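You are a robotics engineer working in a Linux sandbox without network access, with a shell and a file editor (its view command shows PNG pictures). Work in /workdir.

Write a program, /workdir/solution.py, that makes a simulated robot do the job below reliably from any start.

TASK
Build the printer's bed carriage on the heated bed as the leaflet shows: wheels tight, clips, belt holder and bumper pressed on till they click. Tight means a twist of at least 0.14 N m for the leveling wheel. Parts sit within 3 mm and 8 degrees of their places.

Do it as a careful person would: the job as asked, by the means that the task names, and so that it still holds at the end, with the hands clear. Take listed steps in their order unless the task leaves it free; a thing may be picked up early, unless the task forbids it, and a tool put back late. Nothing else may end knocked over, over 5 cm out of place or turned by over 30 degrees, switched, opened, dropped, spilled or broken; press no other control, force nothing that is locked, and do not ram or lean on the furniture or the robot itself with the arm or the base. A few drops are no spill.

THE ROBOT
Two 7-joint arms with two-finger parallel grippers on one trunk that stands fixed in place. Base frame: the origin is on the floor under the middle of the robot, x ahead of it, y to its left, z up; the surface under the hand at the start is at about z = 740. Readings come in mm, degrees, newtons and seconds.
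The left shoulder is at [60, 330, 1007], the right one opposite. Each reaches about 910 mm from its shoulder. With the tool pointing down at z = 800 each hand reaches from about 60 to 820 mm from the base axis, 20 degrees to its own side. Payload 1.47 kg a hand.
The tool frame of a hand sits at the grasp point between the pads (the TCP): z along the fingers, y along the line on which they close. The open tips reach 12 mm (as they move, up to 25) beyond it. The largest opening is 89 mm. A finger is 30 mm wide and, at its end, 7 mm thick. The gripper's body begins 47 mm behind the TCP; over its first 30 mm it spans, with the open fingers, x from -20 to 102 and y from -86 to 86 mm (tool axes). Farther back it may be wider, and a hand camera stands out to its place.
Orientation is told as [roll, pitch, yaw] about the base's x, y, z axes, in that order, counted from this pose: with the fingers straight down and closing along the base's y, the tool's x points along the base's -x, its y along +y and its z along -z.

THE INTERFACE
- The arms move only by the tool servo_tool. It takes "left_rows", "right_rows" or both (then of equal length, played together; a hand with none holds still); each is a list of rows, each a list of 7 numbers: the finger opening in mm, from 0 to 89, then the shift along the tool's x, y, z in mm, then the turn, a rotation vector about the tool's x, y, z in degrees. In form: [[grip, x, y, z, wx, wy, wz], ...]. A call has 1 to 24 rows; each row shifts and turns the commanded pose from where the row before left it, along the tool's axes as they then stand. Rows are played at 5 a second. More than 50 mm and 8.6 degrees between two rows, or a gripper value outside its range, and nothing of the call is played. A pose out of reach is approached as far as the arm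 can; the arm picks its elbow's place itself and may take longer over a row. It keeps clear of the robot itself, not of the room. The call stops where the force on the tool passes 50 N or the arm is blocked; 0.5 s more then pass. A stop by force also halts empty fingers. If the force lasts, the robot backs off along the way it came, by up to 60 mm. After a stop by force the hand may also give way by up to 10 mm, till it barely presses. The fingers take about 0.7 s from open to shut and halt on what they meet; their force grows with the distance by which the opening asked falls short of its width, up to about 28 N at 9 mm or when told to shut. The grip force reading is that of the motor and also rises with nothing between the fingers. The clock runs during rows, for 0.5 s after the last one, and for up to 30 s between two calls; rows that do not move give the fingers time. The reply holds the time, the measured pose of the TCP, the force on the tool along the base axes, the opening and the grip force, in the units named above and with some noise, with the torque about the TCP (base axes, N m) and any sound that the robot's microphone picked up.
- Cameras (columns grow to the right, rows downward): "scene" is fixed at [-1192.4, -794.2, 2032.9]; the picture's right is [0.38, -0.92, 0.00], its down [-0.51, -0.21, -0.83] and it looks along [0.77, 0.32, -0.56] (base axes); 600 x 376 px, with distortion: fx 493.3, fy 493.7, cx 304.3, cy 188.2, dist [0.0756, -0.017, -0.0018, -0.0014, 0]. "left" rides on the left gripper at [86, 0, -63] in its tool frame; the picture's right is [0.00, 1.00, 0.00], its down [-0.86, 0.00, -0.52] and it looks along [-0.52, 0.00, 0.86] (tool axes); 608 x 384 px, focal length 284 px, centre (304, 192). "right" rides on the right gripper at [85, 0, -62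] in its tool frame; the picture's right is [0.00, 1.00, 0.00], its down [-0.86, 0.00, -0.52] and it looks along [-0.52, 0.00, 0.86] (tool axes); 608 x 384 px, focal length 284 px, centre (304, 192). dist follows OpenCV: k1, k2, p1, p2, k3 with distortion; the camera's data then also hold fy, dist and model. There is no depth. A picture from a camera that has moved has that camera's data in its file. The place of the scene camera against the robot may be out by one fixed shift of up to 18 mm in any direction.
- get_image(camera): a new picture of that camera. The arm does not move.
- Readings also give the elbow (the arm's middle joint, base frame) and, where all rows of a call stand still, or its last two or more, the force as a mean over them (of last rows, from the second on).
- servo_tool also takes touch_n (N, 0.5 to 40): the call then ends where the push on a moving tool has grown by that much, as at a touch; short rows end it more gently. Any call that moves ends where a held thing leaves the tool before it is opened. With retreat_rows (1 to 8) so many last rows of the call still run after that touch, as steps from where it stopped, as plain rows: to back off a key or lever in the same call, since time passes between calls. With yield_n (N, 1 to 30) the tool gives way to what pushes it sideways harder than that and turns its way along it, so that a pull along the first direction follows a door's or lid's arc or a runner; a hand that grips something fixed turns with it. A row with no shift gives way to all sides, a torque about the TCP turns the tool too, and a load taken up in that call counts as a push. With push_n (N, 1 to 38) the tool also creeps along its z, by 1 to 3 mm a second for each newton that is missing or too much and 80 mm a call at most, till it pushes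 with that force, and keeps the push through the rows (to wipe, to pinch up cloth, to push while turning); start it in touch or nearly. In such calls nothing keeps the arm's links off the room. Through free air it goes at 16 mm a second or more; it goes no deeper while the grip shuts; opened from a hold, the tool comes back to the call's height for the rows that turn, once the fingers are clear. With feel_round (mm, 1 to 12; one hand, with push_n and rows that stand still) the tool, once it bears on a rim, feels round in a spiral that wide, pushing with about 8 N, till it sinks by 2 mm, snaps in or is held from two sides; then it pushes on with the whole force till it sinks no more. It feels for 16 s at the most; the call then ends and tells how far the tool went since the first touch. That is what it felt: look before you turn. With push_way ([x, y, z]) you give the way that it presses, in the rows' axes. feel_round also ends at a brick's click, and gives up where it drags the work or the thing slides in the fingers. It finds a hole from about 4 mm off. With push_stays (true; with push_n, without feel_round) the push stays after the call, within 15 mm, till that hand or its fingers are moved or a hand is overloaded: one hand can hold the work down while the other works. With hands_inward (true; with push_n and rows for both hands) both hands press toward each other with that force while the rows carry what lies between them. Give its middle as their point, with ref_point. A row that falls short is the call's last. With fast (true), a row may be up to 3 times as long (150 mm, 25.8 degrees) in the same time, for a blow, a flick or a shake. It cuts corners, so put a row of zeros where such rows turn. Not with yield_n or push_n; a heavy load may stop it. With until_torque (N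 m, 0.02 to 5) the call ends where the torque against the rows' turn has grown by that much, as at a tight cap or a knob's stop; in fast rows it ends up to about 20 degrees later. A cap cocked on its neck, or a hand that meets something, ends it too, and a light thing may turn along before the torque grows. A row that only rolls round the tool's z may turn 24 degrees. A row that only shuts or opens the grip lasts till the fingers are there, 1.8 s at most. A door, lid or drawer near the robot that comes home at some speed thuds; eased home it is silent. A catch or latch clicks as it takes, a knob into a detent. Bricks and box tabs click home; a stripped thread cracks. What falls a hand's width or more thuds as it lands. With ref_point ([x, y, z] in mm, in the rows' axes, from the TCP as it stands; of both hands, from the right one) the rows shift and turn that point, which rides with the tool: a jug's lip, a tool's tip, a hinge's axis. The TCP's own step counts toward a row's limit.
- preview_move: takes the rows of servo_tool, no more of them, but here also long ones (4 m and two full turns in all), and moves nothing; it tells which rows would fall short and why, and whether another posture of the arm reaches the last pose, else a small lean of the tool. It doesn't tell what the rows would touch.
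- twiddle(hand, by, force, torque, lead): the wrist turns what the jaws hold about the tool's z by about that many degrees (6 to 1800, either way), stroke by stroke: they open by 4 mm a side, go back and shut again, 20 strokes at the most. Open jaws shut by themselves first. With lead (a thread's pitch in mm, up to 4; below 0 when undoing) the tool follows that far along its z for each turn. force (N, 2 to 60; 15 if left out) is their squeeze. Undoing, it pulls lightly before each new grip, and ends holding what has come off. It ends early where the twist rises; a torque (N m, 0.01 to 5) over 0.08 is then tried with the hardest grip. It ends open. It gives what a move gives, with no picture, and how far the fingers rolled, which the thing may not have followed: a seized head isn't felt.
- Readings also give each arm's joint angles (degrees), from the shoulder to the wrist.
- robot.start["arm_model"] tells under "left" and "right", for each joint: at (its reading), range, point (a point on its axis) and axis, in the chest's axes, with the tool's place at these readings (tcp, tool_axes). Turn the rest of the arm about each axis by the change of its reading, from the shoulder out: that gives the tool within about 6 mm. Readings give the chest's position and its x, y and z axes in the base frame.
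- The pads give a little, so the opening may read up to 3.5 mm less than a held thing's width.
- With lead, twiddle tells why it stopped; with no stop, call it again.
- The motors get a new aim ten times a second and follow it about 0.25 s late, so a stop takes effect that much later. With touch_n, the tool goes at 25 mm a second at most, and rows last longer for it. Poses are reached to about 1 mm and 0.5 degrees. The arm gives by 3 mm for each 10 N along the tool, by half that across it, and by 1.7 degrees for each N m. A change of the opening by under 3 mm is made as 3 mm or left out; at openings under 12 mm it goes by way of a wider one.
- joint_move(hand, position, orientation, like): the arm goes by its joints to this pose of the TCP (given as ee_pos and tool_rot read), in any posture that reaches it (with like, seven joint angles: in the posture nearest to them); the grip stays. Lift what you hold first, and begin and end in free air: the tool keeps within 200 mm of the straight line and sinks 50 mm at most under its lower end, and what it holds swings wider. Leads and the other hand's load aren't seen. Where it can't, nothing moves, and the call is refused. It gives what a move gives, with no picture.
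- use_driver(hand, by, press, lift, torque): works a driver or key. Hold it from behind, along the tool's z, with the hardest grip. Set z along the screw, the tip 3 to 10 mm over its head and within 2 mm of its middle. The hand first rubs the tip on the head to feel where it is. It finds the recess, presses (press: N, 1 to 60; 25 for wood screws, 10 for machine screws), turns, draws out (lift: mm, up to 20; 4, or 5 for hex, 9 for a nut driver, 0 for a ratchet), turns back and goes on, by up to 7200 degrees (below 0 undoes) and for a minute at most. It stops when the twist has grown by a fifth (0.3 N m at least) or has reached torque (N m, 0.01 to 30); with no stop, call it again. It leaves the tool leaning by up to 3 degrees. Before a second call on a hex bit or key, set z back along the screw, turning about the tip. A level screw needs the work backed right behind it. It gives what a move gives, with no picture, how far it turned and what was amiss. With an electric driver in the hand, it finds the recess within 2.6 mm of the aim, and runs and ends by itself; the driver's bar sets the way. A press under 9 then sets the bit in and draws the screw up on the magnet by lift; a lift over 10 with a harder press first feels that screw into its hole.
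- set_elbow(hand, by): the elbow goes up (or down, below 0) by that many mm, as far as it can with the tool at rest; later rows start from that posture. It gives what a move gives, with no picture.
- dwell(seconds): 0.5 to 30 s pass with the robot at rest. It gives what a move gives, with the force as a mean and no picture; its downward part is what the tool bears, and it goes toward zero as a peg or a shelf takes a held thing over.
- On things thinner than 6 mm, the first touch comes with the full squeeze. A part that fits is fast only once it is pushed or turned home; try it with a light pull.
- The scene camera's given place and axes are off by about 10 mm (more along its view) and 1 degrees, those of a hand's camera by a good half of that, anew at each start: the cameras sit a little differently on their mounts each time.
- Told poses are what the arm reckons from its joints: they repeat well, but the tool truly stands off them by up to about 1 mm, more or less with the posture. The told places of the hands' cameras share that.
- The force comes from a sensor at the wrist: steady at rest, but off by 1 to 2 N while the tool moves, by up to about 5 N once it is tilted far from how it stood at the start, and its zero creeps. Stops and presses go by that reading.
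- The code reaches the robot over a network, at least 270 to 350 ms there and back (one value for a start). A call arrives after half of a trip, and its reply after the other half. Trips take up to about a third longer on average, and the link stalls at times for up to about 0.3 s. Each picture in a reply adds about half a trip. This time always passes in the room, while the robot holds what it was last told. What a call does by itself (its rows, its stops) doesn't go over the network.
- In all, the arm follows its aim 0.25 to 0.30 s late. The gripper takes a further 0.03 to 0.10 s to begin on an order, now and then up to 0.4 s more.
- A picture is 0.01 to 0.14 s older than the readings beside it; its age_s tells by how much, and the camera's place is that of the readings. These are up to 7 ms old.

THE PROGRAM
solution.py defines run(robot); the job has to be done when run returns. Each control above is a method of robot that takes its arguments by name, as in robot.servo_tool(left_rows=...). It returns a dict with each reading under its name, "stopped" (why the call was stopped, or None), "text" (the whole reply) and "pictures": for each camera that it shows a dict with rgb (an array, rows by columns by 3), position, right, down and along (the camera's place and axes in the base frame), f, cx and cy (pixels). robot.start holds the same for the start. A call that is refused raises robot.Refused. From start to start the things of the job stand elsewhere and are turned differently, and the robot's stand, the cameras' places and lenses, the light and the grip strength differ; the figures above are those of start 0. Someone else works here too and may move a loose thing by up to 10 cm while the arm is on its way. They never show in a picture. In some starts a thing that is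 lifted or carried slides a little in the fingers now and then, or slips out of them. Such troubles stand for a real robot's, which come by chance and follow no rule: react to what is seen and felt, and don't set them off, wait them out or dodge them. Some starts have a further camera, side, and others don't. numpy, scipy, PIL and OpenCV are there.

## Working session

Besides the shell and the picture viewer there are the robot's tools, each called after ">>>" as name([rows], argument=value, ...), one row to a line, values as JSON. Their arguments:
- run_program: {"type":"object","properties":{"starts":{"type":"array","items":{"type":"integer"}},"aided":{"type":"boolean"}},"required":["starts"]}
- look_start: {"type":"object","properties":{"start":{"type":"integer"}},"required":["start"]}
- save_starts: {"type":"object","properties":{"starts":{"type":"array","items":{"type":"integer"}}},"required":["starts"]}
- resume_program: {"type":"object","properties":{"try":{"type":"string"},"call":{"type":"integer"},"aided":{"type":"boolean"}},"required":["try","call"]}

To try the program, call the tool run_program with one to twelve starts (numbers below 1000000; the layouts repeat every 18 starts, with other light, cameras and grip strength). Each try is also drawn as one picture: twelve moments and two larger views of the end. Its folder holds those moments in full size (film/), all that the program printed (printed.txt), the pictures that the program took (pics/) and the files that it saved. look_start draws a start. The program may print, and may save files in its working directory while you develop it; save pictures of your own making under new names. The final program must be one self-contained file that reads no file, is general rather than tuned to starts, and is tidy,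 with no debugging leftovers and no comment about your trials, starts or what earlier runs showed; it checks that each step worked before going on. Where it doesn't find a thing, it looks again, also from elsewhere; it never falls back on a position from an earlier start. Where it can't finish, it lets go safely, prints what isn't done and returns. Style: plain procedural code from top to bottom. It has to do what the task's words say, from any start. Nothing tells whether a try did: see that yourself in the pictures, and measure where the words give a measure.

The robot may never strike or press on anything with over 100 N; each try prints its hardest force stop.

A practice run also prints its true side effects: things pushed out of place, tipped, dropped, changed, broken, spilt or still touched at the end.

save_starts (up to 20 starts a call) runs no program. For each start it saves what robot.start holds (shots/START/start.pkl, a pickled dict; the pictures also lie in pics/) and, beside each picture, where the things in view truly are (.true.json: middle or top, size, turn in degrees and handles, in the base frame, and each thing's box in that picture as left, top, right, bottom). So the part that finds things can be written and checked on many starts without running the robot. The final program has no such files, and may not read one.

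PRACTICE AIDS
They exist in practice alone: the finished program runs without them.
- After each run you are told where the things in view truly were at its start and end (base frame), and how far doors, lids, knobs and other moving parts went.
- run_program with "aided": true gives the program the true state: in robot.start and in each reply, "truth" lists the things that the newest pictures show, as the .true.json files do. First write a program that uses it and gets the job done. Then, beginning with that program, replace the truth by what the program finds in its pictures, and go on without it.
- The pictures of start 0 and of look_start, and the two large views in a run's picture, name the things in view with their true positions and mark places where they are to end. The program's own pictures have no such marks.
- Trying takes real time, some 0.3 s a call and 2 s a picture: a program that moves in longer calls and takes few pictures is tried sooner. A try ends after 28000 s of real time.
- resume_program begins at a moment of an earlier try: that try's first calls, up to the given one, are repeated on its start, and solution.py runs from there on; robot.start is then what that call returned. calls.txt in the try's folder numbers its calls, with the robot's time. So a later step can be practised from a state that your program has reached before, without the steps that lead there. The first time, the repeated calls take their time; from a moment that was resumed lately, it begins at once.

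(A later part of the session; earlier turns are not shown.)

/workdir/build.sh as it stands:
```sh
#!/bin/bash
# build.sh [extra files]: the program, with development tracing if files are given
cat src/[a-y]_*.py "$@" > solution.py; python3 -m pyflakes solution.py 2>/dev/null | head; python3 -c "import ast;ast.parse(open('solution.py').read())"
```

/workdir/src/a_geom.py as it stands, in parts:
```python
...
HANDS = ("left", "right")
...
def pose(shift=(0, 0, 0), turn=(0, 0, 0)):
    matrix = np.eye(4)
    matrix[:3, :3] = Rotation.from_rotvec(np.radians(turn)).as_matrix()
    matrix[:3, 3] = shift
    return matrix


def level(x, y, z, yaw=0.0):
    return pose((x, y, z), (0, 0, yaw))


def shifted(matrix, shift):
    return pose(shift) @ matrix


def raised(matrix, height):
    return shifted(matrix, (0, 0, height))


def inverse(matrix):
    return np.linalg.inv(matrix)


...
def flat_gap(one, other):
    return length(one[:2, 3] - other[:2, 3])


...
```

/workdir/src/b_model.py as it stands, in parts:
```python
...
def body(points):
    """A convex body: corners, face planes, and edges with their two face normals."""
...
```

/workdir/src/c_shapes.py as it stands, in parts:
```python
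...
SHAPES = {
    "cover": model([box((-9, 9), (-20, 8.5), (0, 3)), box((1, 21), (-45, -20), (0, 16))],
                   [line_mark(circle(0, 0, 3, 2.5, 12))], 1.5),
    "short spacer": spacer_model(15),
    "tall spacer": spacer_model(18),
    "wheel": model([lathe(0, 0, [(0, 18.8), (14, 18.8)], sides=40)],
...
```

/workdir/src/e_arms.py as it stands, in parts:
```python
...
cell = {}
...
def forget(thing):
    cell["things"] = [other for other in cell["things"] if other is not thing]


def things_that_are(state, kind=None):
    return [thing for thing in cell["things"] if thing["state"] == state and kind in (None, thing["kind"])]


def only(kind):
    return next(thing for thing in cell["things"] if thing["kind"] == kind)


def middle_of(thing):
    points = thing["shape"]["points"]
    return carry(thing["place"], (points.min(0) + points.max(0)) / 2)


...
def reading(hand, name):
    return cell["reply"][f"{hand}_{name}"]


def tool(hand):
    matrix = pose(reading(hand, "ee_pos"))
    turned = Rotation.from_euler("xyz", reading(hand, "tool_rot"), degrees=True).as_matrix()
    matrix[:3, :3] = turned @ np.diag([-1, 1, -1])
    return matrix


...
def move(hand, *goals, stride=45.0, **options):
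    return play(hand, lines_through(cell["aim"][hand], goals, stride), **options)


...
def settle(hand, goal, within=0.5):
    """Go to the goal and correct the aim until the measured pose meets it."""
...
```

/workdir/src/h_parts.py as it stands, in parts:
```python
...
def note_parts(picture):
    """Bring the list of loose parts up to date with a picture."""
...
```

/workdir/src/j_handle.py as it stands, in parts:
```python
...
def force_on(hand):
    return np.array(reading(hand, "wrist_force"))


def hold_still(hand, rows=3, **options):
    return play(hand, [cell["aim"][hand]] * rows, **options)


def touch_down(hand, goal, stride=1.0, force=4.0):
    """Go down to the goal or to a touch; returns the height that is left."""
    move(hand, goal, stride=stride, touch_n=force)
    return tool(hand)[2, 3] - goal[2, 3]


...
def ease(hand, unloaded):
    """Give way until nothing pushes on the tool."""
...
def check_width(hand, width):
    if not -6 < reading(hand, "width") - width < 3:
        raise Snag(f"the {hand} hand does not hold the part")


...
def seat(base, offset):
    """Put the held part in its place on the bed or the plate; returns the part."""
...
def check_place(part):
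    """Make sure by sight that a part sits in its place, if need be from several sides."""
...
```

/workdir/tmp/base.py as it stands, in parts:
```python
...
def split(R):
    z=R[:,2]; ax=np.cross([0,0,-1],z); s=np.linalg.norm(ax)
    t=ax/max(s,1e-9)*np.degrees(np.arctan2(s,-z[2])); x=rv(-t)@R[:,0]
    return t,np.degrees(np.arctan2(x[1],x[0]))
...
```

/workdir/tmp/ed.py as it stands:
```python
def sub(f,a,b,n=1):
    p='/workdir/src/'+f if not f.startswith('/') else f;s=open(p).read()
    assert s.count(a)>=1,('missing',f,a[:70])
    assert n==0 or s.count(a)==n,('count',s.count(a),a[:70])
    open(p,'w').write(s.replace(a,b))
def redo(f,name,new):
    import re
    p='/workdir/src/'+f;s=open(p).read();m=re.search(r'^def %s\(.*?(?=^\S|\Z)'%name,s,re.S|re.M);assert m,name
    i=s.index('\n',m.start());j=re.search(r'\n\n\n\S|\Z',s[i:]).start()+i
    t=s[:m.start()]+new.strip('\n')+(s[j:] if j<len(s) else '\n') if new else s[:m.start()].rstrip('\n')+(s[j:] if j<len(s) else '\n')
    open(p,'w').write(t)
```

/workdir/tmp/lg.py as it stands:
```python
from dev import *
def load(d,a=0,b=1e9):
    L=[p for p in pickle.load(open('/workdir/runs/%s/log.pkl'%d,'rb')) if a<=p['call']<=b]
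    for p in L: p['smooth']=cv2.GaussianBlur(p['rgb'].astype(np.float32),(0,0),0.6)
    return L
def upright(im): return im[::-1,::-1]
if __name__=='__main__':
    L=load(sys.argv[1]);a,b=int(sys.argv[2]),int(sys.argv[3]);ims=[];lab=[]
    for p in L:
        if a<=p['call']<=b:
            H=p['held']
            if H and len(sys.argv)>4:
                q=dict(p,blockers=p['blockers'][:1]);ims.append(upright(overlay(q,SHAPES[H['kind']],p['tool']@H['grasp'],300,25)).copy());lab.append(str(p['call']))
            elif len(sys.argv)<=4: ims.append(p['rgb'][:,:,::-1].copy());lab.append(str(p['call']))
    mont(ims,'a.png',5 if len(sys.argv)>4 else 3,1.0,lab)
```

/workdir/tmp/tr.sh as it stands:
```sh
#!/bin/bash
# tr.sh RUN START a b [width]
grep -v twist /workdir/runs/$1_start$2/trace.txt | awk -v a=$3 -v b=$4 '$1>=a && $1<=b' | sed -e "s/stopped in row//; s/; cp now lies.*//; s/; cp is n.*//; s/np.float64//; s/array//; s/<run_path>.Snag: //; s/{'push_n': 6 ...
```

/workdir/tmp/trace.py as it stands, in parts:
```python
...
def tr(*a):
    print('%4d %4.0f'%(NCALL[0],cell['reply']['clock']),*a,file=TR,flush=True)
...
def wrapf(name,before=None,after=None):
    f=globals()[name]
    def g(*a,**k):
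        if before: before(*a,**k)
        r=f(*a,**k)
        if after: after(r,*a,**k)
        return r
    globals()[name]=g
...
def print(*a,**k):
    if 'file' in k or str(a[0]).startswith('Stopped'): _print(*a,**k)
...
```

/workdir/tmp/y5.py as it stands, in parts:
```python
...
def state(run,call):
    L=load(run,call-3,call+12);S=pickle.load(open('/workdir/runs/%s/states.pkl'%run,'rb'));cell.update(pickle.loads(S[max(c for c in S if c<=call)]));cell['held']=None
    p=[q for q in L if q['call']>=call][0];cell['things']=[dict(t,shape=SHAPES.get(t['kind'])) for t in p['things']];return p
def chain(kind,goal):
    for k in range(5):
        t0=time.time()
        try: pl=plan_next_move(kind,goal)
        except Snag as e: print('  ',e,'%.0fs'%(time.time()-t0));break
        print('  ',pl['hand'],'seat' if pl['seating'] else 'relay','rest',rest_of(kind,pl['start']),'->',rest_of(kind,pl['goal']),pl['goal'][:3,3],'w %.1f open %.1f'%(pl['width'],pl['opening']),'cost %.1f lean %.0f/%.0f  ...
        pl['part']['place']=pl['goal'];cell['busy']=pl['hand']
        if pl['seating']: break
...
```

```bash
cd /workdir/tmp && python3 - <<'E'
from ed import *
redo('j_handle.py','enter','''
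def stands_free(hand):
    """True if the held part is a wheel that no screw stops when it is nudged sideways."""
    if cell["held"]["kind"] != "wheel":
        return False
    start = cell["aim"][hand]
    free = move(hand, start @ pose((0, 5, 0)), stride=0.6, touch_n=4)
    move(hand, start)
    return free


def enter(hand, goal, rim, rest):
    """Lower the held part onto its screw, pin or seat and feel for the way in; true if it went in."""
    unloaded = force_on(hand)
    settle(hand, raised(goal, rim + 7), 0.3)
    height = touch_down(hand, raised(goal, rest - 3)) + rest - 3
    check_width(hand, cell["held"]["width"])
    if height < rest + min(2.0, 0.35 * (rim - rest)) and not stands_free(hand):
        ease(hand, unloaded)
        return True
    hold_still(hand, push_n=6, feel_round=4, push_way=(-goal[2, :3]).tolist())
    inside = tool(hand)[2, 3] - goal[2, 3] < (rim + rest) / 2 + 0.2 and flat_gap(tool(hand), goal) < 7
    ease(hand, unloaded)
    return inside and not stands_free(hand)
''')
E
cat ../probe.sh; cat > mk.py <<'E'
# mk.py RUN CALL body.py : a probe that resumes with the program's state at a logged picture
from lg import *
import base64,zlib
run,call=sys.argv[1],int(sys.argv[2])
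L=load(run,call-40,call+3);S=pickle.load(open('/workdir/runs/%s/states.pkl'%run,'rb'));C=pickle.loads(S[max(c for c in S if c<=call)])
p=min(L,key=lambda q:abs(q['call']-call));C['things']=p['things'];C['held']=p['held'];C['busy']=p['hand'];C.pop('truth',0)
blob=base64.b64encode(zlib.compress(pickle.dumps(C))).decode()
open('/workdir/tmp/probe_gen.py','w').write('''
import base64,zlib
def _run(robot):
    cell.update(pickle.loads(zlib.decompress(base64.b64decode(%r))));cell.update(robot=robot,reply=robot.start)
    cell['things']=[dict(t,shape=SHAPES.get(t['kind'])) for t in cell['things']]
    if cell['held']: cell['held']['shape']=SHAPES[cell['held']['kind']]
    cell['aim']={h:tool(h) for h in HANDS};cell['grip']={h:0 if cell['held'] and h==cell['busy'] else reading(h,'width') for h in HANDS}
    body_()
'''%blob+open(sys.argv[3]).read())
E
cat > b1.py <<'E'
wrapf('stands_free',after=lambda r,h:tr('stands_free',r,tool(h)[:3,3],force_on(h)))
def body_():
    part=seat(only('plate'),level(-85,85,4));check_place(part);tr('done')
E
python3 mk.py 035_start85 820 b1.py && cd .. && ./build.sh tmp/trace.py tmp/probe_gen.py
```

```text
#!/bin/bash
cat src/[a-y]_*.py tmp/probelib.py "$1" > solution.py
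```

>>> resume_program(try="035_start85", call=820, aided=true)

```text
start 85: the program ran to its end; ended at 1914 s after 13 calls; force stops 0; side effects: none; picture: runs/036_start85/film.png
truly, at the start (base frame, mm): terminal cover middle [359.0, 342.0, 748.0], turned 89.0 degrees; short spacer middle [456.0, -413.0, 747.0], turned -122.0 degrees; tall spacer middle [545.0, -404.0, 749.0], turned 49.0 degrees; tall spacer middle [362.0, -413.0, 749.0], turned -85.0 degrees; tall spacer middle [758.0, -427.0, 749.0], turned 7.0 degrees; carriage plate middle [526.0, 259.0, 770.0], turned -104.0 degrees; linear bearing middle [314.0, -116.0, 747.0], turned 91.0 degrees; linear bearing middle [294.0, -27.0, 747.0], turned 114.0 degrees; linear bearing middle [596.0, -295.0, 747.0], turned -66.0 degrees; leveling wheel middle [652.0, -44.0, 747.0], turned -114.0 degrees; leveling wheel middle [644.0, -158.0, 747.0], turned 142.0 degrees; leveling wheel middle [479.0, -524.0, 747.0], turned 168.0 degrees; leveling wheel middle [534.0, -271.0, 747.0], turned 63.0 degrees; bearing clip middle [501.0, -209.0, 748.0], turned -148.0 degrees; bearing clip middle [306.0, -213.0, 748.0], turned -115.0 degrees; bearing clip middle [511.0, -357.0, 748.0], turned 122.0 degrees
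truly, at the end (base frame, mm): terminal cover middle [583.0, 16.0, 757.0], turned -90.0 degrees; short spacer middle [577.0, 34.0, 759.0], turned -120.0 degrees; tall spacer middle [577.0, -136.0, 758.0], turned 84.0 degrees; tall spacer middle [408.0, -136.0, 758.0], turned -41.0 degrees; tall spacer middle [408.0, 34.0, 758.0], turned 68.0 degrees; carriage plate middle [493.0, -51.0, 773.0], turned -90.0 degrees; linear bearing middle [314.0, -116.0, 747.0], turned 91.0 degrees; linear bearing middle [294.0, -27.0, 747.0], turned 114.0 degrees; linear bearing middle [596.0, -295.0, 747.0], turned -66.0 degrees; leveling wheel middle [407.0, -136.0, 778.0], turned -143.0 degrees; leveling wheel middle [577.0, -136.0, 778.0], turned 94.0 degrees; leveling wheel middle [407.0, 34.0, 781.0], turned -165.0 degrees; leveling wheel middle [577.0, 34.0, 781.0], turned 93.0 degrees; bearing clip middle [501.0, -209.0, 748.0], turned -148.0 degrees; bearing clip middle [306.0, -213.0, 748.0], turned -115.0 degrees; bearing clip middle [511.0, -357.0, 748.0], turned 122.0 degrees
```

```bash
cd /workdir && cut -c1-260 runs/036_start85/trace.txt
```

```text
   2 1898 measure plate (array([ 0.2, -0.6,  0. ]), np.float64(-0.1)) TRUE e plate [-0.2  0.1  0.3] y-90.0 t0
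   2 1898 SLID wheel [-5.2  0.5 -7.1] yaw -76 tilt 90 0 w 37.3
   7 1906    > r [407.7  34.9 799.9] F [-1.9  0.9  1. ] w 37.6 {'touch_n': 4.0} stopped in row 14 (right hand): touch; cp now lies on the row's line, as far along as the tool got
   8 1908    > r [407.9  34.5 799.9] F [0.3 0.9 0.3] w 37.6 {'touch_n': 4} stopped in row 5 (right hand): touch; cp now lies on the row's line, as far along as the tool got
   9 1909 stands_free False [407.9  34.5 799.9] [0.7 1.1 0.4]
   9 1909 enter True [-0.4 -0.5  1.7]
  13 1914 measure wheel (array([-1.9, -0.2,  1.6]), np.float64(0.0)) TRUE g wheel [ 0.7 -0.8  1.5] y-165.0 t0
  13 1914 done
  13 1914 END
```

```bash
cd /workdir/tmp && cat > b1.py <<'E'
wrapf('stands_free',after=lambda r,h:tr('stands_free',r,tool(h)[:3,3],force_on(h)))
def body_():
    H=cell['held'];h=H['hand'];goal=only('plate')['place']@level(-85,85,4)@inverse(H['grasp'])
    for off in ((2.5,0),(0,2.5),(0,-2.5),(-2,1.5)):
        enter(h,shifted(goal,(*off,1.6)),6,3);move(h,raised(cell['aim'][h],12),stride=4)
    part=seat(only('plate'),level(-85,85,4));check_place(part);tr('done')
E
python3 mk.py 035_start85 820 b1.py && cd .. && ./build.sh tmp/trace.py tmp/probe_gen.py
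```

```text
(no output)
```

>>> resume_program(try="035_start85", call=820, aided=true)

```text
start 85: the program ran to its end; ended at 2014 s after 54 calls; force stops 0; side effects: none; picture: runs/037_start85/film.png
truly, at the start (base frame, mm): terminal cover middle [359.0, 342.0, 748.0], turned 89.0 degrees; short spacer middle [456.0, -413.0, 747.0], turned -122.0 degrees; tall spacer middle [545.0, -404.0, 749.0], turned 49.0 degrees; tall spacer middle [362.0, -413.0, 749.0], turned -85.0 degrees; tall spacer middle [758.0, -427.0, 749.0], turned 7.0 degrees; carriage plate middle [526.0, 259.0, 770.0], turned -104.0 degrees; linear bearing middle [314.0, -116.0, 747.0], turned 91.0 degrees; linear bearing middle [294.0, -27.0, 747.0], turned 114.0 degrees; linear bearing middle [596.0, -295.0, 747.0], turned -66.0 degrees; leveling wheel middle [652.0, -44.0, 747.0], turned -114.0 degrees; leveling wheel middle [644.0, -158.0, 747.0], turned 142.0 degrees; leveling wheel middle [479.0, -524.0, 747.0], turned 168.0 degrees; leveling wheel middle [534.0, -271.0, 747.0], turned 63.0 degrees; bearing clip middle [501.0, -209.0, 748.0], turned -148.0 degrees; bearing clip middle [306.0, -213.0, 748.0], turned -115.0 degrees; bearing clip middle [511.0, -357.0, 748.0], turned 122.0 degrees
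truly, at the end (base frame, mm): tall spacer middle [406.0, -136.0, 758.0], turned -39.0 degrees; tall spacer middle [406.0, 34.0, 758.0], turned 72.0 degrees; carriage plate middle [491.0, -50.0, 773.0], turned -90.0 degrees; linear bearing middle [314.0, -116.0, 747.0], turned 91.0 degrees; linear bearing middle [294.0, -27.0, 747.0], turned 114.0 degrees; linear bearing middle [596.0, -295.0, 747.0], turned -66.0 degrees; leveling wheel middle [406.0, -135.0, 778.0], turned -143.0 degrees; leveling wheel middle [576.0, -135.0, 778.0], turned 94.0 degrees; leveling wheel middle [406.0, 35.0, 781.0], turned -165.0 degrees; leveling wheel middle [576.0, 35.0, 781.0], turned 93.0 degrees; bearing clip middle [501.0, -209.0, 748.0], turned -148.0 degrees; bearing clip middle [306.0, -213.0, 748.0], turned -115.0 degrees; bearing clip middle [511.0, -357.0, 748.0], turned 122.0 degrees; belt holder middle [352.0, 188.0, 750.0], turned 30.0 degrees; end bumper middle [314.0, 252.0, 749.0], turned -3.0 degrees; heated bed middle [491.0, -50.0, 761.0], turned -90.0 degrees
```

```bash
cd /workdir && tmp/tr.sh 037 85 0 99 170
```

```text
 5 1904 > r [409.5 36.1 802.3] F [0.3 0.3 0.2] w 37.3 T4.0 14 touch
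 7 1908 stands_free True [409.5 35.3 802.4] [0.6 0.2 0.3]
 8 1916 > r [407.4 34.3 799.7] F [0.4 1.8 0.5] w 37.3 FEEL went: [-2.5, -1.0, -2.8] 3 it sank and bears again, or is held from two sides; cp is
 9 1918 > r [407.4 34.3 799.7] F [0.7 1.4 0.2] w 37.3 T4 5 touch
 10 1919 stands_free False [407.4 34.3 799.7] [1.1 0.6 0.1]
 10 1919 enter True [-3. -1.2 -0.1]
 14 1927 > r [408. 37.5 802.4] F [0.9 0.2 1. ] w 37.3 T4.0 14 touch
 16 1930 stands_free True [407.2 36.5 802.3] [-0.2 -0.4 0.6]
 17 1938 > r [407.7 35.7 799.9] F [ 0.6 -0.5 0.7] w 37.6 FEEL went: [-0.1, -1.6, -2.6] 3 it sank and bears again, or is held from two sides; cp is
 18 1940 > r [407.5 34.4 799.6] F [0.7 1.3 0.5] w 37.6 T4 6 touch
 19 1941 stands_free False [407.6 34.5 799.6] [ 0.2 -1.8 0.7]
 19 1941 enter True [-0.3 -3.5 -0.2]
 23 1949 > r [407.6 32.5 802.6] F [1. 0.1 0.7] w 37.6 T4.0 14 touch
 25 1953 stands_free True [408. 28.9 802.4] [ 0.6 -5.5 2.2]
 26 1964 > r [407.8 35.1 799.5] F [0.8 0. 0.8] w 37.3 FEEL went: [-0.2, 2.4, -2.9] 3 it sank and bears again, or is held from two sides; cp is 
 27 1965 > r [407.5 34.6 799.5] F [0.5 1. 0.3] w 37.3 T4 5 touch
 28 1966 stands_free False [407.5 34.6 799.5] [-1.7 0.8 1.1]
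 28 1966 enter True [-0.4 1.6 -0.3]
 34 1976 > r [406.1 37.4 802.2] F [0.7 0.7 0.7] w 37.3 T4.0 14 touch
 36 1980 stands_free True [405.7 37.3 802.5] [1.4 0.5 0.6]
 37 1991 > r [406.8 34.7 799.5] F [1. 0.5 1. ] w 37.3 FEEL went: [0.8, -2.7, -2.8] 3 it sank and bears again, or is held from two sides; cp is 
 38 1993 > r [406.8 34.7 799.5] F [0.8 0.5 0.4] w 37.3 T4 5 touch
 39 1994 stands_free False [406.8 34.7 799.5] [0.8 0.5 0.5]
 39 1994 enter True [ 0.9 -2.3 -0.3]
 42 1997 measure plate (([-1.5, -1. , -0. ]), (0.0)) TRUE e plate [-0.4 0.5 0.3] y-90.0 t0
 42 1997 SLID wheel [-4.8 0.4 -8. ] yaw -76 tilt 90 0 w 37.3
 47 2006 > r [406.4 34.9 799.4] F [1.6 0. 0.8] w 37.6 T4.0 14 touch
 48 2007 > r [406.4 34.9 799.4] F [1.9 0.4 0.5] w 37.6 T4 3 touch
 49 2008 stands_free False [406.4 34.9 799.4] [3.6 0.2 0.2]
 50 2010 enter True [0.1 0.5 1.3]
 54 2014 measure wheel (([-1.2, 0.4, 1.8]), (0.0)) TRUE g wheel [0.9 0.2 1.3] y-165.0 t0
 54 2014 done
 54 2014 END
```

```bash
cd /workdir/tmp && cat x8.py && (timeout 560 python3 x8.py 035 031 > x8a.txt 2>&1 &  timeout 560 python3 x8.py 032 033 030 > x8b.txt 2>&1; wait); cat x8a.txt x8b.txt | cut -c1-170
```

```text
# replay the survey pictures through note_parts and compare with what the run found
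from lg import *
import multiprocessing as mp,time,os
cv2.setNumThreads(1)
def one(run):
    S=pickle.load(open('/workdir/runs/%s/states.pkl'%run,'rb'));k=min(S);st=pickle.loads(S[k])
    f='/workdir/tmp/surveys/%s.pkl'%run
    if not os.path.exists(f): pickle.dump([p for p in pickle.load(open('/workdir/runs/%s/log.pkl'%run,'rb')) if p['call']<=k],open(f,'wb'))
    L=pickle.load(open(f,'rb'));cell.update(st);cell['held']=None
    old=[dict({'examined':False,'doubtful':False},**t,shape=SHAPES[t['kind']]) for t in st['things']];cell['things']=[t for t in old if t['kind'] not in COLOURS];t0=time.time()
    for p in L[2:]:
        p['smooth']=cv2.GaussianBlur(p['rgb'].astype(np.float32),(0,0),0.6);p['camera']=p['tool']@cell['mount'][p['hand']];note_parts(p)
    bad=[]
    for t in loose_parts():
        o=min((o for o in old if o['kind']==t['kind']),key=lambda o:length(middle_of(o)-middle_of(t)));d=length(middle_of(o)-middle_of(t))
        if d>2 or rest_of(t['kind'],t['place']): bad.append((t['kind'],round(d,1),rest_of(t['kind'],t['place'])))
    return run,{k:missing(k) for k in COLOURS if missing(k)},bad,'%.0fs'%(time.time()-t0)
if __name__=='__main__':
    os.makedirs('surveys',exist_ok=True)
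    R=[os.path.basename(d) for r in sys.argv[1:] for d in sorted(glob.glob('/workdir/runs/%s_start*'%r))]
    for run in R:
        f='/workdir/tmp/surveys/%s.pkl'%run
        if not os.path.exists(f):
            k=min(pickle.load(open('/workdir/runs/%s/states.pkl'%run,'rb')));pickle.dump([p for p in pickle.load(open('/workdir/runs/%s/log.pkl'%run,'rb')) if p['call']<=k],open(f,'wb'))
    with mp.Pool(2) as pool:
        for r in pool.imap(one,R): print(*r,flush=True)
035_start72 {} [] 58s
035_start74 {} [] 26s
035_start75 {} [] 31s
035_start77 {} [('bearing', 2.7, 0)] 43s
035_start79 {} [] 43s
035_start82 {} [] 29s
035_start83 {} [] 27s
035_start85 {} [] 39s
035_start87 {} [] 64s
035_start89 {} [] 56s
031_start38 {} [] 34s
031_start39 {} [] 44s
031_start40 {} [] 50s
031_start41 {} [] 42s
031_start42 {} [] 31s
031_start43 {} [] 35s
031_start44 {} [] 48s
031_start50 {} [] 28s
031_start51 {} [] 30s
031_start52 {} [] 23s
032_start1 {} [] 36s
032_start10 {} [] 32s
032_start11 {} [] 31s
032_start12 {} [] 31s
032_start13 {} [] 42s
032_start6 {} [] 30s
033_start0 {} [] 44s
033_start13 {} [] 40s
033_start17 {} [] 51s
033_start3 {} [] 36s
033_start7 {} [] 38s
033_start9 {} [] 49s
030_start15 {} [] 69s
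030_start16 {} [] 48s
030_start4 {} [] 41s
030_start5 {} [] 36s
030_start8 {} [] 37s
```

```bash
cd /workdir/tmp && cat > y9.py <<'E'
from y5 import *
for run,call,kind,at,yaw,rest in (('035_start75',611,'bearing',None,0,0),('035_start87',769,'bearing',None,0,0),('035_start83',776,'bearing',None,0,0),('035_start72',737,'clip',0,0,0),('035_start85',546,'wheel',0,0,0),('035_start77',639,'wheel',0,0,0)):
    p=state(run,call)
    if run.endswith('83'):
        for t in things_that_are('loose',kind): forget(t)
        note_parts(p)
        for t in things_that_are('loose',kind): t['examined']=True
    print(run,p['call'],[(middle_of(t),t['examined']) for t in things_that_are('loose',kind)])
    chain(kind,only('plate')['place']@(level(85,-85,4) if kind=='wheel' else level(-34.3,42,6 if kind=='bearing' else 4)))
E
python3 y9.py
```

```text
035_start75 611 [(array([671.68, 344.09, 745.9 ]), True)]
   left relay rest 0 -> 0 [463.96 174.26 741.39] w 15.0 open 20.0 cost 4.0 lean -0/-0 2s
   left relay rest 0 -> 0 [465. 175. 740.] w 24.0 open 37.0 cost 4.3 lean -3/-10 2s
   left seat rest 0 -> 0 [607.96 142.28 773.06] w 24.0 open 37.0 cost 0.9 lean 0/0 0s
035_start87 769 [(array([628.47, 209.48, 747.94]), True)]
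   left relay rest 0 -> 0 [435. 175. 740.] w 15.0 open 28.0 cost 7.9 lean 4/10 2s
   left seat rest 0 -> 0 [558.25  40.01 772.98] w 24.0 open 37.0 cost 1.0 lean 0/-0 0s
035_start83 776 [(array([639.71, 215.44, 747.49]), True)]
   left relay rest 0 -> 0 [435. 265. 740.] w 25.0 open 30.0 cost 4.8 lean 0/0 3s
   left seat rest 0 -> 0 [557.15  91.29 773.01] w 24.0 open 37.0 cost 1.0 lean 0/-0 0s
035_start72 737 [(array([479.99,  -8.64, 760.46]), True)]
   right relay rest 2 -> 2 [ 450. -185.  762.] w 16.0 open 21.0 cost 5.0 lean -0/-0 9s
   right relay rest 2 -> 0 [ 444.5  -284.53  748.  ] w 30.0 open 43.0 cost 12.6 lean -30/60 3s
   right relay rest 0 -> 1 [ 540. -185.  740.] w 30.0 open 43.0 cost 6.3 lean -30/60 1s
   right seat rest 1 -> 1 [407.06  41.69 771.2 ] w 30.0 open 43.0 cost 0.7 lean 0/-0 0s
035_start85 546 [(array([651.95, -43.07, 747.  ]), False), (array([ 478.75, -523.91,  747.  ]), False), (array([ 535.75, -140.36,  755.29]), True)]
   right relay rest 2 -> 2 [420. 145. 754.] w 38.0 open 43.0 cost 6.3 lean -0/-0 8s
   left relay rest 2 -> 1 [315.   32.  758.8] w 38.0 open 51.0 cost 12.6 lean -30/60 12s
   right seat rest 1 -> 0 [ 576.5  -134.58  770.96] w 38.0 open 51.0 cost 4.7 lean 55/-35 0s
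035_start77 644 [(array([ 452.21, -418.42,  747.  ]), False), (array([ 325.88, -349.27,  747.  ]), False), (array([483.91,  -7.53, 752.76]), True)]
   right relay rest 2 -> 2 [540. -80. 754.] w 38.0 open 51.0 cost 32.2 lean -0/0 8s
   right relay rest 2 -> 1 [456.06 -91.5  758.8 ] w 38.0 open 51.0 cost 11.9 lean 60/-30 11s
   right seat rest 1 -> 0 [528.    15.14 770.96] w 38.0 open 51.0 cost 4.0 lean 55/-35 0s
```

```bash
cd /workdir && ./build.sh && awk 'length>120{print FILENAME": "FNR}' solution.py; cat > tmp/lint.py <<'E'
import ast,builtins,re
s=open('/workdir/solution.py').read();t=ast.parse(s)
top=set()
for n in t.body:
    if isinstance(n,(ast.FunctionDef,ast.ClassDef)): top.add(n.name)
    elif isinstance(n,(ast.Import,ast.ImportFrom)): top|={a.asname or a.name for a in n.names}
    elif isinstance(n,ast.Assign): top|={m.id for x in n.targets for m in ast.walk(x) if isinstance(m,ast.Name)}
loads={m.id for m in ast.walk(t) if isinstance(m,ast.Name) and isinstance(m.ctx,ast.Load)}
print('unused',top-loads-{'run'})
for n in t.body:
    if isinstance(n,ast.FunctionDef):
        st={m.id for m in ast.walk(n) if isinstance(m,ast.Name) and isinstance(m.ctx,ast.Store)}|{m.arg for m in ast.walk(n) if isinstance(m,ast.arg)}|{m.name for m in ast.walk(n) if isinstance(m,(ast.FunctionDef,ast.ExceptHandler)) and m is not n and m.name}
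        ld={m.id for m in ast.walk(n) if isinstance(m,ast.Name) and isinstance(m.ctx,ast.Load)}
        if ld-st-top-set(dir(builtins)): print('undefined',n.name,ld-st-top-set(dir(builtins)))
        if st-ld-{'_'}: print('unused local',n.name,st-ld-{'_'})
print(len(s.split('\n')),'lines',re.findall(r'pickle|open\(|truth|trace',s))
E
python3 tmp/lint.py; rm -rf old/src_run038; cp -r src old/src_run038
```

```text
unused set()
1814 lines []
```

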